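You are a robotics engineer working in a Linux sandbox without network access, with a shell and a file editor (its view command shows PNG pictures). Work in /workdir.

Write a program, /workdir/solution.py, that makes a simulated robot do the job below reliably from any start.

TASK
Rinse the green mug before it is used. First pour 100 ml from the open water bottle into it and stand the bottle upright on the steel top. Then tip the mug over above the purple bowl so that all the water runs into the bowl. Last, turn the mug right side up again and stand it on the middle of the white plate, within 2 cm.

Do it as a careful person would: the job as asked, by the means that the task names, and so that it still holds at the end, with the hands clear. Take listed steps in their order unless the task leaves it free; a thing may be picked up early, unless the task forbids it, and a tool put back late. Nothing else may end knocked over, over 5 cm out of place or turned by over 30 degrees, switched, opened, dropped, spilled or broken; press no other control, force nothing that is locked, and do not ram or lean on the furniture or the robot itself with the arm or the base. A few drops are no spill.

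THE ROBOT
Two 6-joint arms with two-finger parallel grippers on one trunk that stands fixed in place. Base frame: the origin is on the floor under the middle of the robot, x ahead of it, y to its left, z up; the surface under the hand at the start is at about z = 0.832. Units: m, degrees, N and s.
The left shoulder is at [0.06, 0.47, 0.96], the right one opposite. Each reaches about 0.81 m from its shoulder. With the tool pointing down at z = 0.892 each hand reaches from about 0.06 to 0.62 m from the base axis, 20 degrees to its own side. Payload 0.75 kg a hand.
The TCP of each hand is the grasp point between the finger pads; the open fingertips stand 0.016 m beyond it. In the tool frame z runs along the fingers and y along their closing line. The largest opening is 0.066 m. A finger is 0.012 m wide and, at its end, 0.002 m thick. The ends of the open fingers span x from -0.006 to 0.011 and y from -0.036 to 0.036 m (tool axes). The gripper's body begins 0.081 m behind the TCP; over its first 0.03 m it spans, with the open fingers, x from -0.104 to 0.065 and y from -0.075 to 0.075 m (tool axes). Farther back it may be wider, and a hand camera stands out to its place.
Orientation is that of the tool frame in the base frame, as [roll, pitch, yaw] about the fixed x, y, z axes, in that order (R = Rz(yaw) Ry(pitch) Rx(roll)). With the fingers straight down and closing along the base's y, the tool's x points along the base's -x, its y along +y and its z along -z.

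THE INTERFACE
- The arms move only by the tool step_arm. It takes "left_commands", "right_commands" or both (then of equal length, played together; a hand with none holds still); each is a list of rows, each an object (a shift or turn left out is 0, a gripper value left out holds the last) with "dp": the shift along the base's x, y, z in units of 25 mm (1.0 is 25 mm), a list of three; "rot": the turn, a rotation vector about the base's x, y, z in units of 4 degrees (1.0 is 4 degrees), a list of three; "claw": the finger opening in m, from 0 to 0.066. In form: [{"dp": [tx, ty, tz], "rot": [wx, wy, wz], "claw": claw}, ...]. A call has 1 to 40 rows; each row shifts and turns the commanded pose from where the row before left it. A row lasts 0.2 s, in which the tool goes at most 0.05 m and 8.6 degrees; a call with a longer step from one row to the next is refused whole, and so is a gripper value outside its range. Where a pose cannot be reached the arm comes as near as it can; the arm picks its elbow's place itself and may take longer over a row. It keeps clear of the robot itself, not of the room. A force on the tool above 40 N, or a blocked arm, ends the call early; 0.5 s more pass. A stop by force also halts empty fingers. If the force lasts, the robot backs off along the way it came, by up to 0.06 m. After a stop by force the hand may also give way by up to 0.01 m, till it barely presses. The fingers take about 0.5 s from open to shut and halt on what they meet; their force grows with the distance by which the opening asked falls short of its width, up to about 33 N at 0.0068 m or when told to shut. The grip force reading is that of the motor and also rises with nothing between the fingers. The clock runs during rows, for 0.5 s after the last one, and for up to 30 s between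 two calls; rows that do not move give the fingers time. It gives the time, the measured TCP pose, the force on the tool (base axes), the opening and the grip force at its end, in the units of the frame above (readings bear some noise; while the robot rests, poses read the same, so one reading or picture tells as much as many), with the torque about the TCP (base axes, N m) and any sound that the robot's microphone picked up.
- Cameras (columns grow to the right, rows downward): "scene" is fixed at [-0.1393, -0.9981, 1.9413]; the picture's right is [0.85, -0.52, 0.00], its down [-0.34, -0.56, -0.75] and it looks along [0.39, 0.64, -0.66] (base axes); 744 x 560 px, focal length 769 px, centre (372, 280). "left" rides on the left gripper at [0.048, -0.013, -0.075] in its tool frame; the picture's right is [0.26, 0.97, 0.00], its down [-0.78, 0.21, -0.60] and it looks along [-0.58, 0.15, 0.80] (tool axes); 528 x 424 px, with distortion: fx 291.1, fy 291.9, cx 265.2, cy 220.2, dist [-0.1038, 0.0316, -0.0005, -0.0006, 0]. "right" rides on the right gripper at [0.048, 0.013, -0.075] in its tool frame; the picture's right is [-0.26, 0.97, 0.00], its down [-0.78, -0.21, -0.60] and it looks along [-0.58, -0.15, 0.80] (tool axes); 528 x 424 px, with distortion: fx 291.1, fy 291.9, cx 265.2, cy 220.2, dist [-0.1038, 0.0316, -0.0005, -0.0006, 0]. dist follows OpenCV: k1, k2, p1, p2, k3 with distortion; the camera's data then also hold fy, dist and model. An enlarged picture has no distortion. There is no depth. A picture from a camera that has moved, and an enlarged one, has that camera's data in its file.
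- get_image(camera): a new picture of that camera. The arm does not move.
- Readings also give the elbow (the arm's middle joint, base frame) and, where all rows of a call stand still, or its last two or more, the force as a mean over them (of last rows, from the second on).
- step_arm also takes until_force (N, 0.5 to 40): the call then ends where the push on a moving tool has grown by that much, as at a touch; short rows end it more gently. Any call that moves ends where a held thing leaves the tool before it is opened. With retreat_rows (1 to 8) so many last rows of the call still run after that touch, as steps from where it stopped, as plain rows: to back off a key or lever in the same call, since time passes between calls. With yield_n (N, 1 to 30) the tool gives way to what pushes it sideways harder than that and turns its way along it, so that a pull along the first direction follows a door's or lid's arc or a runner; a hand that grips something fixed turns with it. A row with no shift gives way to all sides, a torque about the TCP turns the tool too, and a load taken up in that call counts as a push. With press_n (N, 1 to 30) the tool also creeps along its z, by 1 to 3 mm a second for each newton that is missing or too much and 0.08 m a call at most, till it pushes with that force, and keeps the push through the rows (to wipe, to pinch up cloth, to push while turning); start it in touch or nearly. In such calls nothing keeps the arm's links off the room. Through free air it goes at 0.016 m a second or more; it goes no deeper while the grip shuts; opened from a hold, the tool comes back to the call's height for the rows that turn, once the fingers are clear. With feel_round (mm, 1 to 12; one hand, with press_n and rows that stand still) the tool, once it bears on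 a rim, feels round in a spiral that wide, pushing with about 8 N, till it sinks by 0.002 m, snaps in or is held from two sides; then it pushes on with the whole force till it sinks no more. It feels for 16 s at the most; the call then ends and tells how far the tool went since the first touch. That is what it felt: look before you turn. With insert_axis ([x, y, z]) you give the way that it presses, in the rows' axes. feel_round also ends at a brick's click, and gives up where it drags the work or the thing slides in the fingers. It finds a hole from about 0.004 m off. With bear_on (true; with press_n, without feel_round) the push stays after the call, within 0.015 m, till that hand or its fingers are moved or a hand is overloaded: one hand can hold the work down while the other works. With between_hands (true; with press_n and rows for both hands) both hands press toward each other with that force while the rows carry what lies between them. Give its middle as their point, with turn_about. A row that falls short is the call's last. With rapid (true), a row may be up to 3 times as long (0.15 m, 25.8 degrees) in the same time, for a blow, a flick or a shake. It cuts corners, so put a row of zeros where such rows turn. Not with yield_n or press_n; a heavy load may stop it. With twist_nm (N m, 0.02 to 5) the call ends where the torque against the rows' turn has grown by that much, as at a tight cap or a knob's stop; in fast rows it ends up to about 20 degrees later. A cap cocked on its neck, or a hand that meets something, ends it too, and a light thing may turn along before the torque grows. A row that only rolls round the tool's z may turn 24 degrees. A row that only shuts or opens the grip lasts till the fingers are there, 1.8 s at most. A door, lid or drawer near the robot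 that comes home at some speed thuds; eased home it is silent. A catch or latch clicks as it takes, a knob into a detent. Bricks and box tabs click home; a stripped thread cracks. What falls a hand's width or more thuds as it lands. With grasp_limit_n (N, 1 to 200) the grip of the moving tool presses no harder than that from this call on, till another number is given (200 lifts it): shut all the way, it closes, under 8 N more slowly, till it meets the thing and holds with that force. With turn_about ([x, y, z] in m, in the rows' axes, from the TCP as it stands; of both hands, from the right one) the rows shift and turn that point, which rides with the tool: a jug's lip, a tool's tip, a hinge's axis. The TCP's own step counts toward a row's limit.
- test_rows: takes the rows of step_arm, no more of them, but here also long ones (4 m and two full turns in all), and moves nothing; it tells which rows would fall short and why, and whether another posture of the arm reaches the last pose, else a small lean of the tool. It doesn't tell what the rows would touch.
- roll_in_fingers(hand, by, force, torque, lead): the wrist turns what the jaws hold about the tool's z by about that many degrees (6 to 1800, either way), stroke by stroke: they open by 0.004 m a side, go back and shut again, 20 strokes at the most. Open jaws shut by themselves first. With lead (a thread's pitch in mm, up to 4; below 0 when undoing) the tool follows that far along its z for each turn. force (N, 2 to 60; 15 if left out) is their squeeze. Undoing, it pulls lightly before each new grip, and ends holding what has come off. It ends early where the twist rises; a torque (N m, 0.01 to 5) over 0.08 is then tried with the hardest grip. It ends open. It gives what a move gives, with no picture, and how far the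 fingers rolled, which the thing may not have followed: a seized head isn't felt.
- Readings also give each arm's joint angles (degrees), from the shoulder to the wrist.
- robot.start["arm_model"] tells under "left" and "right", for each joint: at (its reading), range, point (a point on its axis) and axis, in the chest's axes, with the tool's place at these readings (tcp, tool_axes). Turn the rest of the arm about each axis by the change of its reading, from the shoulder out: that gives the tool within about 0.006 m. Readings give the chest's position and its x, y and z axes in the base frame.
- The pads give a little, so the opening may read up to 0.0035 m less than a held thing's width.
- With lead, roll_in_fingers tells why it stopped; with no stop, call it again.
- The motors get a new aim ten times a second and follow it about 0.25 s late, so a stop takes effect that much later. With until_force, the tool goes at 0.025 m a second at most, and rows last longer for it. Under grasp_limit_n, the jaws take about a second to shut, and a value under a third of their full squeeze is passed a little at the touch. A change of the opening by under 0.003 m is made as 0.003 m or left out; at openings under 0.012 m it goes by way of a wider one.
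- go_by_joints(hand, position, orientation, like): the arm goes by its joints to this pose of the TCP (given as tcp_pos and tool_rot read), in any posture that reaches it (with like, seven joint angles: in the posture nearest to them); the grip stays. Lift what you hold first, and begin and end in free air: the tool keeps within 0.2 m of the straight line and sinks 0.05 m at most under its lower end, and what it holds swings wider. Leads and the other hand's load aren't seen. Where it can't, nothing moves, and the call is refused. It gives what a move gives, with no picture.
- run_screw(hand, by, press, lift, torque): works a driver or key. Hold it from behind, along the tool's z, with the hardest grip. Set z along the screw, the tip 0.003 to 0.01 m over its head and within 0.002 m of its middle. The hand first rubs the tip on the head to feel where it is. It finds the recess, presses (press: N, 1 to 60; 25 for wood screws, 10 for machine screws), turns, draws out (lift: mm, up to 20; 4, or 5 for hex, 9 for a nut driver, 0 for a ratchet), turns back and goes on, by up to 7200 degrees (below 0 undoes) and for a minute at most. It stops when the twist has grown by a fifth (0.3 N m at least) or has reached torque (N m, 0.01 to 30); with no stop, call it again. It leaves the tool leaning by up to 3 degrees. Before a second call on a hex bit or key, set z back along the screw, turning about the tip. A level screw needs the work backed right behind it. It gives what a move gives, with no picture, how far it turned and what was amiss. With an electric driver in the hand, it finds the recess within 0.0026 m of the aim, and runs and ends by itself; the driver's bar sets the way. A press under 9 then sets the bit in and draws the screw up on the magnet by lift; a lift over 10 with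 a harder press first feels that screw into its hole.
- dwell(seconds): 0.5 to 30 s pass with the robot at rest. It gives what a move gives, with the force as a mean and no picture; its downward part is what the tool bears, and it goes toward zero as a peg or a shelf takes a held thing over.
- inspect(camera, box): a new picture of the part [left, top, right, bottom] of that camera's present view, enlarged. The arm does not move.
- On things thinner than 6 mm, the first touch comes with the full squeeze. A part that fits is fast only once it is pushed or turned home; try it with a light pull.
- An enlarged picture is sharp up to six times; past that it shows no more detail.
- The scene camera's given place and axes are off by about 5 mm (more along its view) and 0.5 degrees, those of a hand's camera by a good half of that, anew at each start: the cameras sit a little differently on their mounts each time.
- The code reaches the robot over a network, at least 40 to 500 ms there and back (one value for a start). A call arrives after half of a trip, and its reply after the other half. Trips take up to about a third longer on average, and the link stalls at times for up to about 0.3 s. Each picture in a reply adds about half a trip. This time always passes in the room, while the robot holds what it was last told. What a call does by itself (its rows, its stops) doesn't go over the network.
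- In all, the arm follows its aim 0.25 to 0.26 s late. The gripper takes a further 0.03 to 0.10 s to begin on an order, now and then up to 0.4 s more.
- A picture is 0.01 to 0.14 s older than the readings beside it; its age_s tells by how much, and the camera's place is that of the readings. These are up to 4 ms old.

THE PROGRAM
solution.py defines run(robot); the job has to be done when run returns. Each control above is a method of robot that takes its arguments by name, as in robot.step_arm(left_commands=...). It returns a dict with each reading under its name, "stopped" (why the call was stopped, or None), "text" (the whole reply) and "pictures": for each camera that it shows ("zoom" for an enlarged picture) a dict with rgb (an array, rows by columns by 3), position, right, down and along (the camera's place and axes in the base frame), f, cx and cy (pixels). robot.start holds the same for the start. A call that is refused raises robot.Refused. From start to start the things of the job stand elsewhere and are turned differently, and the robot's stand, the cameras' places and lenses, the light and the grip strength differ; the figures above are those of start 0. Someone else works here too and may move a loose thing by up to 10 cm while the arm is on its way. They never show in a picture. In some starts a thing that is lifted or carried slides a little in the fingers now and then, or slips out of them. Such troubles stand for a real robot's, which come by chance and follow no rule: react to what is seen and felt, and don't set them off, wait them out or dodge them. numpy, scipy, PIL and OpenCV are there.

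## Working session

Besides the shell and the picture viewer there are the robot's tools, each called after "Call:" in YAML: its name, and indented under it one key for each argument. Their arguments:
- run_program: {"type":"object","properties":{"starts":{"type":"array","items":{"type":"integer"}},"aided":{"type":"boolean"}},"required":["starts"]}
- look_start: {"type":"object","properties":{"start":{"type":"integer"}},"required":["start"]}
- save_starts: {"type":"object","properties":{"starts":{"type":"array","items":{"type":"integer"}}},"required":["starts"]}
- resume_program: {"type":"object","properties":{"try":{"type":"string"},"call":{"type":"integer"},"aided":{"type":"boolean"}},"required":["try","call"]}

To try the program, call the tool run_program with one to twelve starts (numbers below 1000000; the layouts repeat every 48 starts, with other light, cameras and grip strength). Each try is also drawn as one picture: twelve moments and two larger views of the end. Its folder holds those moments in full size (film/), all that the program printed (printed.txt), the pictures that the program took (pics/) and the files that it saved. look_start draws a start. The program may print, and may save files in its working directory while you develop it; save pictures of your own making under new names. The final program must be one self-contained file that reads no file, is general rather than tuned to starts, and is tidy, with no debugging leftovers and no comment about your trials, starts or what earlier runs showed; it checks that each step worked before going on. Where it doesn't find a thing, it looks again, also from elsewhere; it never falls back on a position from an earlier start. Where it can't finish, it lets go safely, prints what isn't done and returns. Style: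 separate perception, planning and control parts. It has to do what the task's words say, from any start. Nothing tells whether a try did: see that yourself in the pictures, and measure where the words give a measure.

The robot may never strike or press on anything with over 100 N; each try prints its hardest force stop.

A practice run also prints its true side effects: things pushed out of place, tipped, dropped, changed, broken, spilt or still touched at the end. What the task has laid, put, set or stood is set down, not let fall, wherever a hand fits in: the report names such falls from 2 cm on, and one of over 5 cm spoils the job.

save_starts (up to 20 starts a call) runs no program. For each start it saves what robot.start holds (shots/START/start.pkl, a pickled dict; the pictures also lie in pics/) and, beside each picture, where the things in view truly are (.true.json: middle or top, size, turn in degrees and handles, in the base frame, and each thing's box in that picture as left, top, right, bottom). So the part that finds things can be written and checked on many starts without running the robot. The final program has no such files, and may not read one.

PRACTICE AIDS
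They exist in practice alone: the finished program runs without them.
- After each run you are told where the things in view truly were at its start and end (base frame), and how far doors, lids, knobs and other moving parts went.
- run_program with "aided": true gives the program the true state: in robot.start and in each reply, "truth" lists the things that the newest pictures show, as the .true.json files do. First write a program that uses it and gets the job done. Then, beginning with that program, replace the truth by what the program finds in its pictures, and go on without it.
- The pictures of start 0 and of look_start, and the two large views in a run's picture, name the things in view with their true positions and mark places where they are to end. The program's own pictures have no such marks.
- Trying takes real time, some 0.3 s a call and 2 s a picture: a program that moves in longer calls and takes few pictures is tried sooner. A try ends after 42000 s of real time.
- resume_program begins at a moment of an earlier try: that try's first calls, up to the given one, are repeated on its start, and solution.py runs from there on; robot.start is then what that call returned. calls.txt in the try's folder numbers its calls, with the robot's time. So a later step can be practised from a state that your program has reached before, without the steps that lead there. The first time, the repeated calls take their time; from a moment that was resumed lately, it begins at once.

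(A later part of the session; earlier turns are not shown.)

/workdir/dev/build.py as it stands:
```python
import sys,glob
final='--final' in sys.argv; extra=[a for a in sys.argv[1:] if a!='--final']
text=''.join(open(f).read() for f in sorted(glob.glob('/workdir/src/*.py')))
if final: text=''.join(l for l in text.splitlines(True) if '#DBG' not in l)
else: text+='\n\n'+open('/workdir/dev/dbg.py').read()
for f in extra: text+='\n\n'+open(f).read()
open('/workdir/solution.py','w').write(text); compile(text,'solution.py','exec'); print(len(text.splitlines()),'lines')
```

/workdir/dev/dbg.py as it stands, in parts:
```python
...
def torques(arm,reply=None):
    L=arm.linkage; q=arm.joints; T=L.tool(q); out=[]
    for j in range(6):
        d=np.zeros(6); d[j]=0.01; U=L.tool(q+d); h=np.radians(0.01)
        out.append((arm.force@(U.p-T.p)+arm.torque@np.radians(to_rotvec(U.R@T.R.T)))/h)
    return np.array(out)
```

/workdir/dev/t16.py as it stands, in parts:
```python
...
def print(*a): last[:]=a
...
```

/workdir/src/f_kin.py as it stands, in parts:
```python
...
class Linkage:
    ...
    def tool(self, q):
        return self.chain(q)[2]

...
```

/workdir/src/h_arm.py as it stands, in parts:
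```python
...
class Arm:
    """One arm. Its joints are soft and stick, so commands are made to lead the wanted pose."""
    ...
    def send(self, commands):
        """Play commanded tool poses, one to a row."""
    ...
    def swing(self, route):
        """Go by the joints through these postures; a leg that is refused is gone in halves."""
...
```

Call:
run_program:
  starts: [984,961,1001,1006,992]

```text
start 984: the program ran to its end; ended at 377 s after 351 calls; force stops 31, the hardest at 50 N; side effects: mug was dropped, not set down; picture: runs/071_start984/film.png
truly, at the start (base frame, m): sparkling water bottle middle [0.305, -0.291, 0.938], turned 146.0 degrees; mug middle [0.305, 0.234, 0.879], turned -90.0 degrees; steel draining top top [0.54, -0.01, 0.832], turned -90.0 degrees; purple mixing bowl middle [0.752, 0.19, 0.879], turned -6.0 degrees; dinner plate middle [0.398, -0.057, 0.844], turned 100.0 degrees; lid middle [0.48, -0.25, 0.838], turned -90.0 degrees
truly, at the end (base frame, m): sparkling water bottle middle [0.308, -0.292, 0.938], turned 128.0 degrees; mug middle [0.727, 0.184, 0.883], turned -170.0 degrees; steel draining top top [0.54, -0.01, 0.832], turned -90.0 degrees; purple mixing bowl middle [0.755, 0.189, 0.879], turned -4.0 degrees; dinner plate middle [0.398, -0.057, 0.844], turned 100.0 degrees
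267.0
@@ stop left stopped in row 6 (left hand):  [-32.5  13.9 -10.3] [ 23.  50.  34.  -0. -28. -90.] 0.594 269.1
Trouble while trying to put the mug down: the left arm was stopped: stopped in row 6 (left hand): the force on the tool passed its limit at 40 N (the readings are from after the stop); the commanded pose is now the measured one
@@ stop left stopped in row 6 (left hand):  [-34.9  15.  -11.8] [ 23.  50.  33.  -1. -23. -89.] 0.596 270.9
@@ stop left stopped in row 5 (left hand):  [-35.7  14.9 -11.1] [ 23.  50.  32.  -0. -21. -89.] 0.596 273.1
@@ stop left stopped in row 5 (left hand):  [-34.3  15.2 -11.9] [ 23.  50.  31.  -1. -20. -89.] 0.597 274.7
@@ stop left stopped in row 5 (left hand):  [-28.7  11.4 -12.1] [ 23.  50.  30.  -1. -19. -89.] 0.597 276.9
Trouble while trying to put the mug down: the left arm was stopped: stopped in row 5 (left hand): the force on the tool passed its limit at 40 N (the readings are from after the stop); the commanded pose is now the measured one
Trouble while trying to withdraw: the left arm was stopped: stopped (left hand): the force on the tool passed its limit at 46 N (the readings are from after the stop); the commanded pose is now the measured one
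Trouble while trying to look around: the mug was not found
@@ stop left stopped in row 5 (left hand):  [-5.5  4.3 -0.3] [ 25.  50.  37.  -2.   9. -83.] 0.591 298.2
@@ stop left stopped in row 5 (left hand):  [-25.9  13.3  -8.9] [ 25.  50.  38.  -2.   9. -83.] 0.589 299.9
@@ stop left stopped in row 7 (left hand):  [-30.8  15.9 -11.5] [ 25.  50.  34.   0.  13. -86.] 0.594 301.8
@@ stop left stopped in row 3 (left hand):  [13.6 -5.8  4.8] [ 25.  50.  34.  -0.  14. -86.] 0.594 303.1
Trouble while trying to turn the hand back: the left arm was stopped: stopped in row 3 (left hand): the force on the tool passed its limit at 40 N (the readings are from after the stop); the commanded pose is now the measured one
Trouble while trying to withdraw: the left arm was stopped: stopped (left hand): the force on the tool passed its limit at 48 N (the readings are from after the stop); the commanded pose is now the measured one
Trouble while trying to stand the mug on the plate: found no way to take the mug
Trouble while trying to stand the mug on the plate: found no way to take the mug
Trouble while trying to stand the mug on the plate: found no way to take the mug
Trouble while trying to stand the mug on the plate: found no way to take the mug
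Not done: stand the mug on the plate

start 961: the program ran to its end; ended at 431 s after 334 calls; force stops 11, the hardest at 40 N; side effects: none; picture: runs/071_start961/film.png
truly, at the start (base frame, m): sparkling water bottle middle [0.273, -0.28, 0.938], turned 68.0 degrees; mug middle [0.307, 0.229, 0.879], turned -90.0 degrees; purple mixing bowl middle [0.665, 0.037, 0.879], turned -15.0 degrees; dinner plate middle [0.325, -0.066, 0.844], turned 179.0 degrees; lid middle [0.48, -0.25, 0.838], turned -90.0 degrees
truly, at the end (base frame, m): sparkling water bottle middle [0.271, -0.277, 0.938], turned 75.0 degrees; mug middle [0.335, -0.068, 0.886], turned 23.0 degrees; steel draining top top [0.54, -0.01, 0.832], turned -90.0 degrees; purple mixing bowl middle [0.665, 0.037, 0.879], turned -15.0 degrees; dinner plate middle [0.325, -0.066, 0.844], turned 179.0 degrees
@@ relocate [0.2813 0.1606 0.832 ]
@@ took -81 96 0.0055 [ -1. -14.   5.] lean 2
@@ stood None -159
@@ measured 71.4 0.169 25.94
@@ measured 81.9 0.172 28.75
@@ measured 95.0 0.172 32.26
@@ measured 100.8 0.171 33.83
The mug holds 101 ml.
@@ took -82 96 0.0055 [ -2. -17.   7.] lean 2
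@@ brim 0.056 [-0.3  1.1 -0.4 -0.1  1.  -0.4] 
@@ stop left stopped in row 3 (left hand):  [ 0.8 -0.7 -0.7] [ 36.  48.  36.   0.  49. -90.] 0.592 260.1
@@ anchored left [ 0.1 -1.6  3.3 -0.4 -2.5  0.3] (np.float64(0.008831942694521195), np.float64(1.0042596878191163))
@@ tipped [ 0.   1.1 -2.8  0.2  2.3 -0.1] 
@@ stop left stopped in row 6 (left hand):  [ 9.5 -7.5  2.3] [ 36.  52.  44.   0. -63. -90.] 0.581 285.5
@@ stop left stopped in row 6 (left hand):  [-13.1   9.7  -3.9] [ 36.  52.  43.   0. -58. -90.] 0.584 287.4
@@ stop left stopped in row 5 (left hand):  [ 9.6 -6.7  4.2] [ 36.  52.  39.   0. -51. -90.] 0.588 289.1
@@ stop left stopped in row 5 (left hand):  [-7.8  5.7 -2. ] [ 36.  52.  38.   0. -45. -90.] 0.59 290.9
Trouble while trying to stand the mug on the plate: the left arm was stopped: stopped in row 5 (left hand): the force on the tool passed its limit at 40 N (the readings are from after the stop); the commanded pose is now the measured one
@@ stop left stopped in row 6 (left hand):  [ 9.9 -8.2  3.1] [ 36.  51.  34.  -0. -38. -90.] 0.594 292.9
@@ stop left stopped in row 11 (left hand): [-10.3   7.8  -1.8] [ 36.  50.  42.   0. -47. -90.] 0.584 295.8
@@ stop left stopped in row 6 (left hand):  [ 9.8 -8.1  3.8] [ 36.  50.  40.  -0. -43. -90.] 0.587 297.7
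@@ stop left stopped in row 6 (left hand):  [-23.2  17.2  -8.3] [ 36.  49.  36.  -0. -38. -90.] 0.592 299.6
Trouble while trying to turn the hand back: the left arm was stopped: stopped in row 6 (left hand): the force on the tool passed its limit at 40 N (the readings are from after the stop); the commanded pose is now the measured one
@@ stop left stopped in row 6 (left hand):  [-22.   15.2 -10.4] [ 36.  49.  35.  -0. -33. -90.] 0.593 302.9
@@ stop left stopped in row 9 (left hand):  [-24.7  18.5  -8.5] [ 36.  49.  41.  -0. -39. -89.] 0.586 305.6
@@ anchored left [ 0.1  4.3 -4.1  0.1  0.9 -0.1] (np.float64(0.02137895764416927), np.float64(1.0977032651400886))
@@ took 86 96 0.0051 [  0. -17.   7.] lean 2
@@ off 11.7 drift rad/tan [ 3.2 -1.2 -1.7] axis [ -7. -10.   6.] 30
The job is done.

start 1001: the program ran to its end; ended at 318 s after 320 calls; force stops 0; side effects: none; picture: runs/071_start1001/film.png
truly, at the start (base frame, m): sparkling water bottle middle [0.393, -0.282, 0.938], turned -42.0 degrees; mug middle [0.305, 0.287, 0.879], turned -90.0 degrees; steel draining top top [0.54, 0.09, 0.832], turned -90.0 degrees; purple mixing bowl middle [0.763, 0.246, 0.879], turned -58.0 degrees; dinner plate middle [0.403, 0.045, 0.844], turned -104.0 degrees; tap spout middle [0.733, -0.569, 1.132], turned to 0.0 degrees (shut 0.0, open -50.0)
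truly, at the end (base frame, m): sparkling water bottle middle [0.397, -0.278, 0.938], turned -42.0 degrees; mug middle [0.402, 0.037, 0.886], turned -132.0 degrees; steel draining top top [0.54, 0.09, 0.832], turned -90.0 degrees; purple mixing bowl middle [0.763, 0.246, 0.879], turned -58.0 degrees; dinner plate middle [0.403, 0.045, 0.844], turned -104.0 degrees
truly, parts that move: tap spout turns from 0 (shut) to -50 (open) degrees: 0 at the start, 0 to 0 on the way, 0 at the end
@@ relocate [0.3918 0.0242 0.8395]
Trouble while trying to pour 100 ml into the mug: the mug is not where it was
@@ relocate [0.3918 0.0242 0.8395]
@@ took -81 96 0.005 [-4. -8.  5.] lean 3
@@ stood None -158
@@ measured 75.8 0.141 27.1
@@ measured 83.9 0.148 29.29
@@ measured 97.1 0.146 32.84
The mug holds 97 ml.
@@ took -81 96 0.0042 [-7. -0.  1.] lean 2
@@ brim 0.059 [-0.1  0.4 -0.2  0.3  0.5 -0.3] 
@@ tipped [ 0.4 -0.2  0.2 -0.1 -0.4  0.4] 
@@ off 12.3 drift rad/tan [ 1.5  3.  -2.6] axis [11.  5.  5.] -150
The job is done.

start 1006: the program ran to its end; ended at 346 s after 303 calls; force stops 0; side effects: none; picture: runs/071_start1006/film.png
truly, at the start (base frame, m): sparkling water bottle middle [0.304, -0.232, 0.938], turned 14.0 degrees; mug middle [0.368, 0.379, 0.879], turned -90.0 degrees; steel draining top top [0.59, 0.14, 0.832], turned -90.0 degrees; purple mixing bowl middle [0.776, 0.336, 0.879], turned 40.0 degrees; dinner plate middle [0.42, 0.072, 0.844], turned -90.0 degrees
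truly, at the end (base frame, m): sparkling water bottle middle [0.303, -0.235, 0.938], turned 14.0 degrees; mug middle [0.415, 0.063, 0.886], turned -131.0 degrees; steel draining top top [0.59, 0.14, 0.832], turned -90.0 degrees; purple mixing bowl middle [0.776, 0.336, 0.879], turned 40.0 degrees; dinner plate middle [0.42, 0.072, 0.844], turned -90.0 degrees
@@ relocate [0.413  0.045  0.8395]
@@ took -81 96 0.0049 [-9.  3.  6.] lean 4
@@ stood None -155
@@ measured 67.3 0.15 24.81
@@ measured 72.8 0.14 26.31
@@ measured 88.2 0.147 30.44
@@ measured 96.9 0.151 32.79
@@ measured 102.5 0.149 34.27
The mug holds 102 ml.
@@ took -81 96 0.0036 [-5. -1.  5.] lean 3
@@ brim 0.062 [-0.4  0.4 -0.1  0.4  1.2 -0.5] 
@@ tipped [ 0.2  0.3  0.7 -0.6 -1.1  0.5] 
@@ off 9.7 drift rad/tan [-0.4 -0.7 -2.9] axis [7. 5. 5.] -146
The job is done.

start 992: the program ran to its end; ended at 368 s after 391 calls; force stops 39, the hardest at 48 N; side effects: none; picture: runs/071_start992/film.png
truly, at the start (base frame, m): sparkling water bottle middle [0.344, -0.11, 0.938], turned -90.0 degrees; mug middle [0.353, 0.395, 0.879], turned -90.0 degrees; steel draining top top [0.54, 0.09, 0.832], turned -90.0 degrees; purple mixing bowl middle [0.776, 0.33, 0.879], turned 110.0 degrees; dinner plate middle [0.447, 0.07, 0.844], turned -90.0 degrees; tap spout middle [0.733, -0.569, 1.132], turned to 0.0 degrees (shut 0.0, open -50.0)
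truly, at the end (base frame, m): sparkling water bottle middle [0.35, -0.108, 0.938], turned -92.0 degrees; mug middle [0.796, 0.309, 0.886], turned 105.0 degrees; steel draining top top [0.54, 0.09, 0.832], turned -90.0 degrees; purple mixing bowl middle [0.775, 0.321, 0.879], turned 113.0 degrees; dinner plate middle [0.447, 0.07, 0.844], turned -90.0 degrees; tap spout middle [0.733, -0.569, 1.132], turned to 0.0 degrees (shut 0.0, open -50.0)
truly, parts that move: tap spout turns from 0 (shut) to -50 (open) degrees: 0 at the start, 0 to 0 on the way, 0 at the end
(left hand): the force on the tool passed its limit at 47 N (the readings are from after the stop); the commanded pose is now the measured one
Trouble while trying to look around: the left arm was stopped: stopped (left hand): the force on the tool passed its limit at 40 N (the readings are from after the stop); the commanded pose is now the measured one
@@ stop left stopped in row 6 (left hand):  [-25.1   6.3 -12. ] [ 13.  50.  29.   1.  16. -82.] 0.599 310.3
@@ stop left stopped in row 7 (left hand):  [-32.2   7.1 -10.9] [ 14.  51.  34.  -1.  11. -81.] 0.594 312.3
@@ stop left stopped in row 7 (left hand):  [-29.    6.9 -10.5] [ 13.  50.  29.   1.  15. -83.] 0.598 314.1
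@@ stop left stopped in row 10 (left hand): [-14.6   3.8  -4.1] [ 13.  49.  38.   2.   7. -85.] 0.589 316.7
Trouble while trying to turn the hand back: the left arm was stopped: stopped in row 10 (left hand): the force on the tool passed its limit at 40 N (the readings are from after the stop); the commanded pose is now the measured one
Trouble while trying to withdraw: the left arm was stopped: stopped (left hand): the force on the tool passed its limit at 48 N (the readings are from after the stop); the commanded pose is now the measured one
Trouble while trying to look around: the left arm was stopped: stopped (left hand): the force on the tool passed its limit at 40 N (the readings are from after the stop); the commanded pose is now the measured one
@@ stop left stopped in row 6 (left hand):  [-31.1   7.9 -10.3] [ 13.  49.  37.   2.  18. -83.] 0.59 325.3
@@ stop left stopped in row 5 (left hand):  [-30.8   6.1  -9.7] [ 13.  49.  36.   2.  20. -83.] 0.592 326.9
@@ stop left stopped in row 5 (left hand):  [-25.4   4.9 -10. ] [ 14.  49.  36.   1.  20. -82.] 0.592 328.4
@@ stop left stopped in row 5 (left hand):  [-31.    6.2  -9.9] [ 14.  49.  36.   1.  20. -82.] 0.592 329.9
Trouble while trying to turn the hand back: the left arm was stopped: stopped in row 5 (left hand): the force on the tool passed its limit at 40 N (the readings are from after the stop); the commanded pose is now the measured one
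Trouble while trying to withdraw: the left arm was stopped: stopped (left hand): the force on the tool passed its limit at 48 N (the readings are from after the stop); the commanded pose is now the measured one
Trouble while trying to look around: the mug or its handle does not show
Trouble while trying to look around: the mug or its handle does not show
Not done: stand the mug on the plate
```

```bash
cd /workdir; for s in 984 992; do echo == $s; grep -n -A42 "@@ brim" runs/071_start$s/log.txt | grep -v "sight\|held" | cut -c1-150 | sed 's/stopped in row//; s/(left hand)://' | head -36; done
```

```text
== 984
150:@@ brim 0.063 [-0.1  0.6  0.5  0.2  0.2 -0.2] 
153-@@ tipped [ 0.2  0.4 -0.8 -0.6  0.3  0.5] 
155-@@ stop left  5   [ 7.  -2.8  1.9] [ 23.  52.  50.  -0. -68. -90.] 0.573 241.7
156-@@ stop left  5   [11.5 -4.1  0.6] [ 23.  52.  49.  -0. -65. -90.] 0.573 243.3
157-@@ stop left  5   [14.2 -5.9  2. ] [ 23.  52.  47.  -0. -59. -90.] 0.577 245.0
158-@@ stop left  6   [-9.8  4.5 -1.8] [ 23.  52.  45.   0. -53. -90.] 0.581 246.7
159-Trouble while trying to stand the mug on the plate: the left arm was stopped:  6  the force on the tool passed its limit
160-@@ stop left  5   [10.8 -6.2  3.2] [ 23.  52.  42.   0. -48. -90.] 0.584 248.4
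161-@@ stop left  5   [-4.3  2.6 -0.4] [ 23.  52.  40.  -0. -43. -90.] 0.586 250.1
162-@@ stop left  7   [-9.3  3.5 -3.8] [ 23.  52.  38.   0. -41. -90.] 0.589 252.0
163-    force left [-30.   12.   -8.9] [ 23.  51.  38.  -0. -43. -90.] 0.59 [-1.  -0.7] 253.6
164-@@ stop left  5   [-30.   12.   -8.9] [ 23.  51.  38.  -0. -43. -90.] 0.59 253.6
165-Trouble while trying to turn the hand back: the left arm was stopped:  5  the force on the tool passed its limit at 40 N
166-@@ stop left  5   [10.3 -4.4  4.3] [ 23.  52.  36.  -0. -37. -89.] 0.592 256.4
167-@@ stop left  6   [-19.    8.2  -4.6] [ 23.  52.  35.  -0. -33. -89.] 0.592 258.2
168-    force left [-34.2  15.   -9. ] [ 23.  51.  35.  -0. -33. -89.] 0.593 [-1.  -0.7] 259.8
169-@@ stop left  5   [-34.2  15.   -9. ] [ 23.  51.  35.  -0. -33. -89.] 0.593 259.8
170-    force left [-32.4  14.4  -8.5] [ 23.  51.  34.  -0. -32. -89.] 0.594 [-1.  -0.7] 262.1
171-@@ stop left  6   [-32.4  14.4  -8.5] [ 23.  51.  34.  -0. -32. -89.] 0.594 262.1
172-Trouble while trying to put the mug down: the left arm was stopped:  6  the force on the tool passed its limit at 40 N (
173-@@ stop left  6   [-16.    7.4  -6.9] [ 23.  51.  32.  -1. -27. -89.] 0.596 263.9
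174-    force left [-27.5  12.4 -10.5] [ 23.  50.  30.  -1. -26. -89.] 0.598 [-1.  -0.7] 265.6
175-@@ stop left  6   [-27.5  12.4 -10.5] [ 23.  50.  30.  -1. -26. -89.] 0.598 265.6
176-@@ stop left  4   [ 9.7 -3.9  3.8] [ 23.  50.  36.  -0. -33. -90.] 0.592 267.0
177-    force left [-32.5  13.9 -10.3] [ 23.  50.  34.  -0. -28. -90.] 0.594 [-1.  -0.7] 269.1
178-@@ stop left  6   [-32.5  13.9 -10.3] [ 23.  50.  34.  -0. -28. -90.] 0.594 269.1
179-Trouble while trying to put the mug down: the left arm was stopped:  6  the force on the tool passed its limit at 40 N (
180-    force left [-34.9  15.  -11.8] [ 23.  50.  33.  -1. -23. -89.] 0.596 [-1.  -0.7] 270.9
181-@@ stop left  6   [-34.9  15.  -11.8] [ 23.  50.  33.  -1. -23. -89.] 0.596 270.9
182-    force left [-35.7  14.9 -11.1] [ 23.  50.  32.  -0. -21. -89.] 0.596 [-1.  -0.7] 273.1
183-@@ stop left  5   [-35.7  14.9 -11.1] [ 23.  50.  32.  -0. -21. -89.] 0.596 273.1
184-    force left [-34.3  15.2 -11.9] [ 23.  50.  31.  -1. -20. -89.] 0.597 [-1.  -0.7] 274.7
185-@@ stop left  5   [-34.3  15.2 -11.9] [ 23.  50.  31.  -1. -20. -89.] 0.597 274.7
186-    force left [-28.7  11.4 -12.1] [ 23.  50.  30.  -1. -19. -89.] 0.597 [-1.  -0.7] 276.9
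187-@@ stop left  5   [-28.7  11.4 -12.1] [ 23.  50.  30.  -1. -19. -89.] 0.597 276.9
188-Trouble while trying to put the mug down: the left arm was stopped:  5  the force on the tool passed its limit at 40 N (
== 992
194:@@ brim 0.06 [-0.1  0.6  0.6  0.2  0.8 -0.4] 
199-@@ tipped [ 0.2  0.9  0.1 -0.5  0.1  0.3] 
201-@@ stop left  5   [-16.2   4.   -1.1] [ 13.  51.  55.  -0. -72. -90.] 0.563 250.8
202-@@ stop left  4   [11.3 -2.4  1.6] [ 13.  51.  53.  -0. -69. -90.] 0.566 252.2
203-@@ stop left  5   [12.4 -2.4  1.5] [ 13.  51.  52.  -0. -65. -90.] 0.568 253.7
204-@@ stop left  6   [1.1 0.7 1.6] [ 13.  51.  49.  -0. -61. -90.] 0.573 255.4
205-Trouble while trying to stand the mug on the plate: the left arm was stopped:  6  the force on the tool passed its limit
206-@@ stop left  6   [ 9.9 -2.3  2.1] [ 13.  51.  48.  -0. -54. -90.] 0.576 257.0
207-@@ stop left  5   [ 4.4 -1.6  2.4] [ 13.  51.  46.  -0. -50. -90.] 0.579 258.7
208-@@ stop left  5   [13.  -1.8  2.5] [ 13.  50.  44.  -0. -43. -90.] 0.581 260.3
209-@@ stop left  6   [14.1 -2.6  1.5] [ 13.  50.  42.  -0. -36. -90.] 0.585 261.9
210-Trouble while trying to turn the hand back: the left arm was stopped:  6  the force on the tool passed its limit at 40 N
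211-@@ stop left  5   [ 8.6 -1.1  2.2] [ 13.  50.  39.  -0. -29. -89.] 0.588 264.7
212-    force left [-28.5   7.1  -9.1] [ 13.  50.  37.   0. -24. -90.] 0.591 [-1.  -0.7] 266.5
213-@@ stop left  6   [-28.5   7.1  -9.1] [ 13.  50.  37.   0. -24. -90.] 0.591 266.5
214-@@ stop left  5   [-10.9   2.5  -5.5] [ 13.  50.  35.   0. -23. -90.] 0.593 268.1
215-@@ stop left  9   [2.4 0.2 0.4] [ 13.  50.  43.  -1. -34. -89.] 0.583 270.3
216-Trouble while trying to put the mug down: the left arm was stopped:  9  the force on the tool passed its limit at 40 N (
217-@@ stop left  5   [11.9 -2.9  3.4] [ 13.  50.  41.   0. -28. -90.] 0.586 272.0
218-    force left [-32.5   7.6  -8.2] [ 13.  50.  39.  -0. -24. -90.] 0.588 [-1.  -0.7] 273.7
219-@@ stop left  6   [-32.5   7.6  -8.2] [ 13.  50.  39.  -0. -24. -90.] 0.588 273.7
220-    force left [-25.1   7.1  -9.1] [ 13.  50.  37.   0. -23. -90.] 0.59 [-1.  -0.7] 275.3
221-@@ stop left  5   [-25.1   7.1  -9.1] [ 13.  50.  37.   0. -23. -90.] 0.59 275.3
222-@@ stop left  11  [12.6 -2.3  3.4] [ 13.  50.  41.  -1. -28. -89.] 0.586 277.9
223-Trouble while trying to put the mug down: the left arm was stopped:  11  the force on the tool passed its limit at 40 N 
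224-@@ stop left  5   [17.7 -3.1  4. ] [ 13.  50.  39.  -1. -23. -89.] 0.588 279.5
225-    force left [-28.7   8.1  -9.1] [ 13.  50.  37.  -1. -21. -89.] 0.59 [-1.  -0.7] 281.3
226-@@ stop left  6   [-28.7   8.1  -9.1] [ 13.  50.  37.  -1. -21. -89.] 0.59 281.3
227-    force left [-31.    8.2 -11. ] [ 13.  50.  35.  -1. -19. -89.] 0.593 [-1.  -0.7] 282.9
228-@@ stop left  6   [-31.    8.2 -11. ] [ 13.  50.  35.  -1. -19. -89.] 0.593 282.9
229-@@ stop left  9   [ 5.1 -1.3  0.4] [ 13.  50.  42.   0. -28. -90.] 0.584 285.2
230-Trouble while trying to put the mug down: the left arm was stopped:  9  the force on the tool passed its limit at 40 N (
231-Trouble while trying to withdraw: the left arm was stopped: stopped  the force on the tool passed its limit at 47 N (the readings are 
236-    plan look at the mug 1.98
```

```bash
cd /workdir; for s in 961 1001 1006; do echo == $s; grep -n -A42 "@@ brim" runs/071_start$s/log.txt | grep -v "sight\|held" | cut -c1-150 | sed 's/stopped in row//; s/(left hand)://' | head -14; done; ls dev
```

```text
== 961
147:@@ brim 0.056 [-0.3  1.1 -0.4 -0.1  1.  -0.4] 
150-@@ stop left  3   [ 0.8 -0.7 -0.7] [ 36.  48.  36.   0.  49. -90.] 0.592 260.1
151-@@ anchored left [ 0.1 -1.6  3.3 -0.4 -2.5  0.3] (np.float64(0.008831942694521195), np.float64(1.0042596878191163))
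152-@@ tipped [ 0.   1.1 -2.8  0.2  2.3 -0.1] 
154-@@ stop left  6   [ 9.5 -7.5  2.3] [ 36.  52.  44.   0. -63. -90.] 0.581 285.5
155-@@ stop left  6   [-13.1   9.7  -3.9] [ 36.  52.  43.   0. -58. -90.] 0.584 287.4
156-@@ stop left  5   [ 9.6 -6.7  4.2] [ 36.  52.  39.   0. -51. -90.] 0.588 289.1
157-@@ stop left  5   [-7.8  5.7 -2. ] [ 36.  52.  38.   0. -45. -90.] 0.59 290.9
158-Trouble while trying to stand the mug on the plate: the left arm was stopped:  5  the force on the tool passed its limit
159-@@ stop left  6   [ 9.9 -8.2  3.1] [ 36.  51.  34.  -0. -38. -90.] 0.594 292.9
160-@@ stop left  11  [-10.3   7.8  -1.8] [ 36.  50.  42.   0. -47. -90.] 0.584 295.8
161-@@ stop left  6   [ 9.8 -8.1  3.8] [ 36.  50.  40.  -0. -43. -90.] 0.587 297.7
162-    force left [-23.2  17.2  -8.3] [ 36.  49.  36.  -0. -38. -90.] 0.592 [-1.  -0.7] 299.6
163-@@ stop left  6   [-23.2  17.2  -8.3] [ 36.  49.  36.  -0. -38. -90.] 0.592 299.6
== 1001
188:@@ brim 0.059 [-0.1  0.4 -0.2  0.3  0.5 -0.3] 
191-@@ tipped [ 0.4 -0.2  0.2 -0.1 -0.4  0.4] 
194-    plan look at the plate 1.25
196-    plan set the mug down 1.05
198-    slide mug 1.4
200-    slide mug 1.2
202-    slide mug 0.7
204-    slide mug 1.5
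206-    slide mug 1.5
208-    slide mug 1.6
210-    slide mug 1.3
212-    slide mug 1.7
216-  over plate [-7.   0.3 30.5]
217-    settled left [ 0.9 -0.4 -0.2] 0.4 2 lead [ 0.2 -0.5 -0.3 -0.5 -0.3  0.1]
== 1006
168:@@ brim 0.062 [-0.4  0.4 -0.1  0.4  1.2 -0.5] 
171-@@ tipped [ 0.2  0.3  0.7 -0.6 -1.1  0.5] 
174-    plan look at the plate 1.21
176-    plan set the mug down 0.99
178-    slide mug 0.3
180-    slide mug 0.2
182-    slide mug 0.2
184-    slide mug 0.5
186-    slide mug 0.4
188-    slide mug 0.2
190-    slide mug 0.1
192-    slide mug 0.9
194-    slide mug 0.9
198-  over plate [-4.4 -1.8 28.9]
base.py
build.py
dbg.py
e1.py
e10.py
e2.py
e3.py
e4.py
e5.py
e6.py
e7.py
e8.py
e9.py
ed.py
lib0.py
lint.py
m1.png
m1.py
m2.png
m2.py
m3.py
mont.py
p1.py
p10.py
p11.py
p12.py
p13.py
p14.py
p15.py
p16.py
p2.py
p3.py
p4.py
p5.py
p6.py
p7.py
p8.py
p9.py
pours.sh
res.py
src_025
src_032
src_045
src_057
src_060
src_061
src_067
src_068
src_070
summ.py
t1.py
t10.py
t11.py
t12.py
t13.py
t14.py
t15.py
t16.py
t17.py
t18.py
t19.py
t2.py
t20.py
t3.py
t4.py
t5.py
t6.py
t7.py
t9.py
tools.py
```

```bash
cd /workdir; cat dev/p13.py; echo ------; cat dev/p16.py; echo -----; cat dev/p15.py
```

```text
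def run(robot):
    job=Job(robot); job.ATTEMPTS=4
    job.work.things[Bottle]=standing([.4,-.3]); N=(Mug,Bowl,Plate)
    job.steps=[Step('relocate',job.mug.relocate,N)]+job.steps[2:]
    job.run()
------
def run(robot):
    a=Arm(robot,'left'); L=a.linkage
    for q0 in ([20.,10,70,0,80,0],[20.,20,45,0,90,0]):
        q0=np.array(q0); a.swing([q0]); cmd=q0.copy()
        for j,seq in ((1,[1,1,1,1,-1,-1,-1,-1,-1,-1,-1,1,1]),(2,[-.5]*4+[.5]*8+[-.5]*3)):
            out=[]
            for d in seq:
                cmd[j]+=d; a.send([L.tool(cmd)])
                if a.stopped: cmd=a.joints.copy(); out.append('STOP')
                out.append('%.2f:%.2f/%.1f'%(a.joints[j]-q0[j],a.lead[j],torques(a)[j]))
            print('@@',j,*out)
        a.rest(3); print('@@ rest',torques(a).round(1),a.joints-q0)
-----
import pickle
def run(robot):
    arm=Arm(robot,'left'); L=arm.linkage; D=[]
    raw=arm.read
    def read(reply):
        raw(reply); arm.torque=np.array(reply['left_ft_torque']); arm.rawq=np.delete(reply['left_joint angles'],2)
    arm.read=read
    def rec(tag):
        D.append((tag,arm.rawq,arm.joints,arm.lead,arm.force,arm.torque,arm.stopped,arm.time))
        print('  ',tag,arm.rawq.round(1),'span',round(L.span(arm.pose),3),'F',arm.force,round(np.linalg.norm(arm.force)),'T',arm.torque,(arm.stopped or '')[:60],arm.time)
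    def wrist(span,h=0.24): return L.shoulder+np.sqrt(span**2-h*h)*heading(-20.)+h*UP
    def tool(w,tilt,turn):
        R=pointing(-20.+turn,90.-tilt,True)@rot_z(90.); return Pose(R,w+L.HAND*R[:,2])
    def goto(t): arm.swing([L.postures(t)[0]]); arm.settle(t)
    def play(tag,tools,n=3,plane=False):
        worst=0
        for i in range(0,len(tools),n):
            try:
                if plane: arm.send([Pose(t.R,t.p+off) for t in tools[i:i+n]])
                else: arm.follow(tools[i:i+n])
            except Trouble as e:
                rec(tag); print('@@',tag,'stop at',i,str(e)[:70]); return
            rec(tag); worst=max(worst,np.linalg.norm(arm.force))
            if arm.stopped: print('@@',tag,'stop at',i); return
        print('@@',tag,'worst',round(worst))
    T=np.arange(40.,131.,2.)
    for span in (0.55,0.585):
        for turn in (0.,20.,35.):
            w=wrist(span); goto(tool(w,40.,turn)); off=np.zeros(3)
            play(f'tip{span}/{turn}',[tool(w,t,turn) for t in T],plane=turn==0)
            if not arm.stopped: play(f'back{span}/{turn}',[tool(w,t,turn) for t in T[::-2]],plane=turn==0)
    w=wrist(0.585); goto(tool(w,40.,0.))
    q=L.postures(tool(w,40.,0.))[0]
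    for t in np.arange(50.,131.,10.):
        try: arm.swing([q-(t-40)*np.eye(6)[4]])
        except Trouble as e: print('@@ joints',t,e); break
        rec('joints')
    goto(tool(wrist(0.5),30.,0.))
    S=np.arange(0.5,0.6,0.003)
    play('out',[tool(wrist(s),30.,0.) for s in S],n=2)
    play('in',[tool(wrist(s),30.,0.) for s in S[S<L.span(arm.pose)][::-1]],n=2)
    H=np.arange(0.24,0.32,0.005); goto(tool(wrist(0.59),30.,0.))
    play('up',[tool(wrist(.59,h),30.,0.) for h in H]); play('down',[tool(wrist(.59,h),30.,0.) for h in H[::-1]])
    pickle.dump(D,open('force.pkl','wb'))
    raise SystemError('probe')
```

```bash
cd /workdir; cp -r src dev/src_071; cat > dev/p17.py <<'E'
def run(robot):
    a=Arm(robot,'left'); L=a.linkage
    for q0 in ([23.,40,75,0,-80,-90],):
        q0=np.array(q0); a.swing([np.array([23.,10,75,0,0,-90]),q0]); cmd=q0.copy()
        for j,seq in ((1,[1,1,1,-1,-1,-1,-1,-1,-1,-1,-1,1,1]),(2,[-.5]*4+[.5]*8+[-.5]*3)):
            out=[]
            for d in seq:
                cmd[j]+=d; a.send([L.tool(cmd)])
                if a.stopped: cmd=a.joints.copy(); out.append('STOP')
                out.append('%.2f:%.2f/%.1f'%(a.joints[j]-q0[j],a.lead[j],torques(a)[j]))
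            print('@@',j,*out)
    q0=np.array([23.,50,52,0,-74,-90]); a.swing([q0-[0,8,4,0,0,0],q0]); cmd=q0.copy(); out=[]
    for k in range(14):
        cmd[1:3]-=[.5,.2]; a.send([L.tool(cmd)])
        if a.stopped: out.append('STOP'); break
        out.append('%s%s%s%.0f'%((a.joints-q0)[1:3].round(1),a.lead[1:3].round(1),torques(a)[[1,2,4]].round(1),np.linalg.norm(a.force)))
    print('@@',*[' '.join(o.split()) for o in out])
E
python3 dev/build.py dev/p17.py
```

```text
2340 lines
```

Call:
run_program:
  starts: [984,992,961,1001]
  aided: true

```text
start 984: the program ran to its end; ended at 51 s after 54 calls; force stops 0; side effects: none; picture: runs/072_start984/film.png
truly, at the start (base frame, m): sparkling water bottle middle [0.305, -0.291, 0.938], turned 146.0 degrees; mug middle [0.305, 0.234, 0.879], turned -90.0 degrees; steel draining top top [0.54, -0.01, 0.832], turned -90.0 degrees; purple mixing bowl middle [0.752, 0.19, 0.879], turned -6.0 degrees; dinner plate middle [0.398, -0.057, 0.844], turned 100.0 degrees; lid middle [0.48, -0.25, 0.838], turned -90.0 degrees
truly, at the end (base frame, m): sparkling water bottle middle [0.305, -0.291, 0.938], turned 146.0 degrees; mug middle [0.305, 0.234, 0.879], turned -90.0 degrees; steel draining top top [0.54, -0.01, 0.832], turned -90.0 degrees; purple mixing bowl middle [0.752, 0.19, 0.879], turned -6.0 degrees; dinner plate middle [0.398, -0.057, 0.844], turned 100.0 degrees; lid middle [0.48, -0.25, 0.838], turned -90.0 degrees
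@@ 1 1.60:-0.60/-5.3 2.37:-0.37/-3.7 3.51:-0.51/-4.7 3.50:-1.50/1.2 3.46:-2.46/7.2 2.67:-2.67/7.9 1.70:-2.70/7.9 0.66:-2.66/7.5 -0.35:-2.65/7.5 -1.45:-2.55/7.8 -2.49:-2.51/7.6 -2.45:-1.55/6.2 -2.48:-0.52/-0.1
@@ 2 0.75:-1.25/-0.1 0.45:-1.45/-0.4 0.18:-1.68/-0.0 -0.10:-1.90/-0.4 -0.51:-0.99/-0.8 -0.53:-0.47/-1.2 -0.53:0.03/-1.8 -0.17:0.17/-1.8 0.19:0.31/-1.5 0.80:0.20/-1.6 0.92:0.58/-1.8 1.76:0.24/-1.5 1.74:-0.24/-1.0 1.73:-0.73/-0.6 1.41:-0.91/-0.8
@@ [0.3 0.3][-0.8 -0.5][-5.2 -2.4 -3.7]20 [ 0.4 -0.3][-1.4 -0.1][-6.3 -2.8 -4.7]26 [ 0.4 -0.3][-1.9 -0.3][-0.4 -0.1 -1.4]8 [ 0.4 -0.6][-2.4 -0.2][3.3 1.8 0.8]5 [ 0.3 -0.5][-2.8 -0.5][ 2.9 1.8 -0.3]8 [ 0.3 -0.8][-3.3 -0.4][5.4 3. 1.7]8 [-0.2 -1. ][-3.3 -0.4][6.1 3.4 1. ]9 [-0.4 -1.6][-3.6 -0. ][4.7 2.8 0.3]8 [-1.3 -1.7][-3.2 -0.1][4.6 2.6 0.6]7 [-2. -1.7][-3. -0.3][9.6 4.9 5.1]25 [-2.6 -1.7][-2.9 -0.5][9.4 4.8 4.9]24 [-3. -1.7][-3. -0.7][7. 3.9 2.2]11 [-4. -1.8][-2.5 -0.8][10.4 5.1 6.3]32 [-4. -1.8][-3. -1.][4.3 2.7 0.5]7

start 992: the program ran to its end; ended at 46 s after 54 calls; force stops 0; side effects: none; picture: runs/072_start992/film.png
truly, at the start (base frame, m): sparkling water bottle middle [0.344, -0.11, 0.938], turned -90.0 degrees; mug middle [0.353, 0.395, 0.879], turned -90.0 degrees; steel draining top top [0.54, 0.09, 0.832], turned -90.0 degrees; purple mixing bowl middle [0.776, 0.33, 0.879], turned 110.0 degrees; dinner plate middle [0.447, 0.07, 0.844], turned -90.0 degrees; tap spout middle [0.733, -0.569, 1.132], turned to 0.0 degrees (shut 0.0, open -50.0)
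truly, at the end (base frame, m): sparkling water bottle middle [0.344, -0.11, 0.938], turned -90.0 degrees; mug middle [0.353, 0.395, 0.879], turned -90.0 degrees; steel draining top top [0.54, 0.09, 0.832], turned -90.0 degrees; purple mixing bowl middle [0.776, 0.33, 0.879], turned 110.0 degrees; dinner plate middle [0.447, 0.07, 0.844], turned -90.0 degrees; tap spout middle [0.733, -0.569, 1.132], turned to 0.0 degrees (shut 0.0, open -50.0); blue peeler middle [0.877, -0.048, 0.995], turned -90.0 degrees
truly, parts that move: tap spout turns from 0 (shut) to -50 (open) degrees: 0 at the start, 0 to 0 on the way, 0 at the end
@@ 1 1.37:-0.37/-5.6 2.39:-0.39/-6.2 3.51:-0.51/-6.5 3.58:-1.58/1.0 3.58:-2.58/5.1 3.07:-3.07/7.7 1.95:-2.95/7.5 1.06:-3.06/6.6 -0.24:-2.76/8.4 -1.30:-2.70/8.5 -2.39:-2.61/8.5 -2.42:-1.58/-0.1 -2.36:-0.64/-2.2
@@ 2 0.35:-0.85/-0.8 -0.03:-0.97/-0.8 -0.14:-1.36/-0.5 -1.01:-0.99/-0.9 -1.13:-0.37/-1.0 -1.05:0.05/-1.2 -0.39:-0.11/-0.8 -0.15:0.15/-0.9 0.60:-0.10/-1.1 0.72:0.28/-1.3 1.56:-0.06/-0.6 1.84:0.16/-1.5 1.86:-0.36/-0.9 1.86:-0.86/-0.3 1.60:-1.10/-0.9
@@ [0.4 0.1][-0.9 -0.3][-1.4 -0.7 -0.8]3 [0.4 0.2][-1.4 -0.6][-2.8 -1.1 -2.7]16 [0.4 0.2][-1.9 -0.8][ 2.3 1.3 -0.2]5 [0.4 0.1][-2.4 -0.9][ 1.7 1.2 -0.9]9 [ 0.4 -0.4][-2.9 -0.6][8.9 4.4 4.4]23 [-0.3 -0.4][-2.7 -0.8][8.9 4.3 4.1]22 [-0.8 -0.2][-2.7 -1.2][6.4 3.5 1.8]10 [-0.8 -0.6][-3.2 -1. ][5.3 3.1 0.8]8 [-1.7 -0.8][-2.8 -1. ][4.6 2.7 0.7]7 [-1.8 -1.1][-3.2 -0.9][4.6 2.7 0.4]8 [-2.5 -1.3][-3. -0.9][7.6 3.9 2.7]14 [-2.8 -1.5][-3.2 -0.9][5. 2.9 0.3]9 [-3.5 -1.5][-3. -1.1][4.9 2.8 0.5]8 [-4.1 -1.7][-2.9 -1.1][4. 2.4 0.2]7

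start 961: the program ran to its end; ended at 57 s after 54 calls; force stops 0; side effects: none; picture: runs/072_start961/film.png
truly, at the start (base frame, m): sparkling water bottle middle [0.273, -0.28, 0.938], turned 68.0 degrees; mug middle [0.307, 0.229, 0.879], turned -90.0 degrees; purple mixing bowl middle [0.665, 0.037, 0.879], turned -15.0 degrees; dinner plate middle [0.325, -0.066, 0.844], turned 179.0 degrees; lid middle [0.48, -0.25, 0.838], turned -90.0 degrees
truly, at the end (base frame, m): sparkling water bottle middle [0.273, -0.28, 0.938], turned 68.0 degrees; mug middle [0.307, 0.229, 0.879], turned -90.0 degrees; purple mixing bowl middle [0.665, 0.037, 0.879], turned -15.0 degrees; dinner plate middle [0.325, -0.066, 0.844], turned 179.0 degrees; lid middle [0.48, -0.25, 0.838], turned -90.0 degrees
@@ 1 1.35:-0.35/-4.2 2.37:-0.37/-3.0 3.23:-0.23/-3.2 3.22:-1.22/1.0 3.24:-2.24/7.1 2.91:-2.91/7.1 1.78:-2.78/6.8 0.90:-2.90/3.8 0.02:-3.02/5.2 -1.41:-2.59/7.7 -2.33:-2.67/5.7 -2.32:-1.68/0.2 -2.32:-0.68/-2.5
@@ 2 0.05:-0.55/-1.0 0.16:-1.16/-0.7 -0.64:-0.86/-0.7 -0.90:-1.10/-0.4 -1.11:-0.39/-1.1 -1.07:0.07/-1.6 -1.14:0.64/-1.8 -0.66:0.66/-1.3 -0.10:0.60/-1.5 0.68:0.32/-1.2 1.04:0.46/-1.2 1.70:0.30/-0.9 1.81:-0.31/-1.0 1.81:-0.81/-0.1 1.52:-1.02/0.3
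@@ [ 0.7 -0.3][-1.2 0.1][-2.9 -1.6 -1.5]6 [0.7 0.3][-1.7 -0.7][2.9 1.5 1.6]8 [0.7 0.3][-2.2 -0.9][3. 1.8 0.3]5 [0.6 0.2][-2.6 -1. ][9.8 4.7 6. ]31 [0.1 0.2][-2.6 -1.2][6.3 3.3 3.2]15 [-0.1 -0. ][-2.9 -1.2][5.4 3.2 1.1]8 [-0.6 -0.3][-2.9 -1.1][5.3 3.1 1.1]7 [-1.2 -0.4][-2.8 -1.2][6.2 3.4 1.7]9 [-2. -0.3][-2.5 -1.5][8.5 4.4 4.6]21 [-2.1 -0.9][-2.9 -1.1][4.7 2.8 0.4]8 [-2.6 -1.1][-2.9 -1.1][5.8 3.3 1.3]8 [-3.5 -1.1][-2.5 -1.3][5.3 2.8 1. ]8 [-3.6 -1.8][-2.9 -0.8][ 4.3 2.4 -0.3]9 [-4.4 -2. ][-2.6 -0.8][7.7 3.9 3.6]18

start 1001: the program ran to its end; ended at 46 s after 54 calls; force stops 0; side effects: none; picture: runs/072_start1001/film.png
truly, at the start (base frame, m): sparkling water bottle middle [0.393, -0.282, 0.938], turned -42.0 degrees; mug middle [0.305, 0.287, 0.879], turned -90.0 degrees; steel draining top top [0.54, 0.09, 0.832], turned -90.0 degrees; purple mixing bowl middle [0.763, 0.246, 0.879], turned -58.0 degrees; dinner plate middle [0.403, 0.045, 0.844], turned -104.0 degrees; tap spout middle [0.733, -0.569, 1.132], turned to 0.0 degrees (shut 0.0, open -50.0)
truly, at the end (base frame, m): sparkling water bottle middle [0.393, -0.282, 0.938], turned -42.0 degrees; mug middle [0.305, 0.287, 0.879], turned -90.0 degrees; steel draining top top [0.54, 0.09, 0.832], turned -90.0 degrees; purple mixing bowl middle [0.763, 0.246, 0.879], turned -58.0 degrees; dinner plate middle [0.403, 0.045, 0.844], turned -104.0 degrees; tap spout middle [0.733, -0.569, 1.132], turned to 0.0 degrees (shut 0.0, open -50.0)
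truly, parts that move: tap spout turns from 0 (shut) to -50 (open) degrees: 0 at the start, 0 to 0 on the way, 0 at the end
@@ 1 1.31:-0.31/-2.6 2.50:-0.50/-3.2 3.45:-0.45/-4.0 3.49:-1.49/3.7 3.51:-2.51/6.1 2.97:-2.97/6.9 1.65:-2.65/8.6 0.75:-2.75/6.9 -0.24:-2.76/6.8 -1.29:-2.71/6.6 -2.31:-2.69/7.1 -2.32:-1.68/3.1 -2.33:-0.67/-2.0
@@ 2 0.45:-0.95/-0.5 -0.16:-0.84/-0.8 -0.67:-0.83/-0.5 -1.26:-0.74/-1.2 -1.27:-0.23/-0.7 -1.07:0.07/-1.1 -0.23:-0.27/-0.8 -0.08:0.08/-1.1 0.39:0.11/-1.4 0.81:0.19/-1.2 1.40:0.10/-1.2 1.84:0.16/-1.2 2.06:-0.56/-0.8 1.97:-0.97/0.0 1.37:-0.87/-0.5
@@ [0.5 0.1][-1. -0.3][-2.5 -1.2 -2. ]9 [0.4 0.3][-1.4 -0.7][ 0. 0.1 -0.5]3 [0.4 0.3][-1.9 -0.9][2.2 1.2 0. ]4 [0.5 0.2][-2.5 -1. ][7.4 3.6 3.1]17 [ 0.5 -0.3][-3. -0.7][4.8 2.9 0.7]7 [-0.5 -0.1][-2.5 -1.1][8.8 4.4 4.4]23 [-0.6 -0.3][-2.9 -1.1][5.4 3.1 0.8]8 [-1. -0.7][-3. -0.9][5. 2.9 1. ]7 [-1.5 -0.8][-3. -1.][4.9 2.8 1.2]7 [-1.9 -1.2][-3.1 -0.8][5.1 3. 0.8]8 [-2.8 -1.3][-2.7 -0.9][4.7 2.6 0.3]8 [-3.3 -1.4][-2.7 -1. ][6.5 3.5 2.1]11 [-3.8 -1.6][-2.7 -1. ][5.5 3. 1.3]8 [-4.3 -1.6][-2.7 -1.2][5.2 2.8 1.4]8
```

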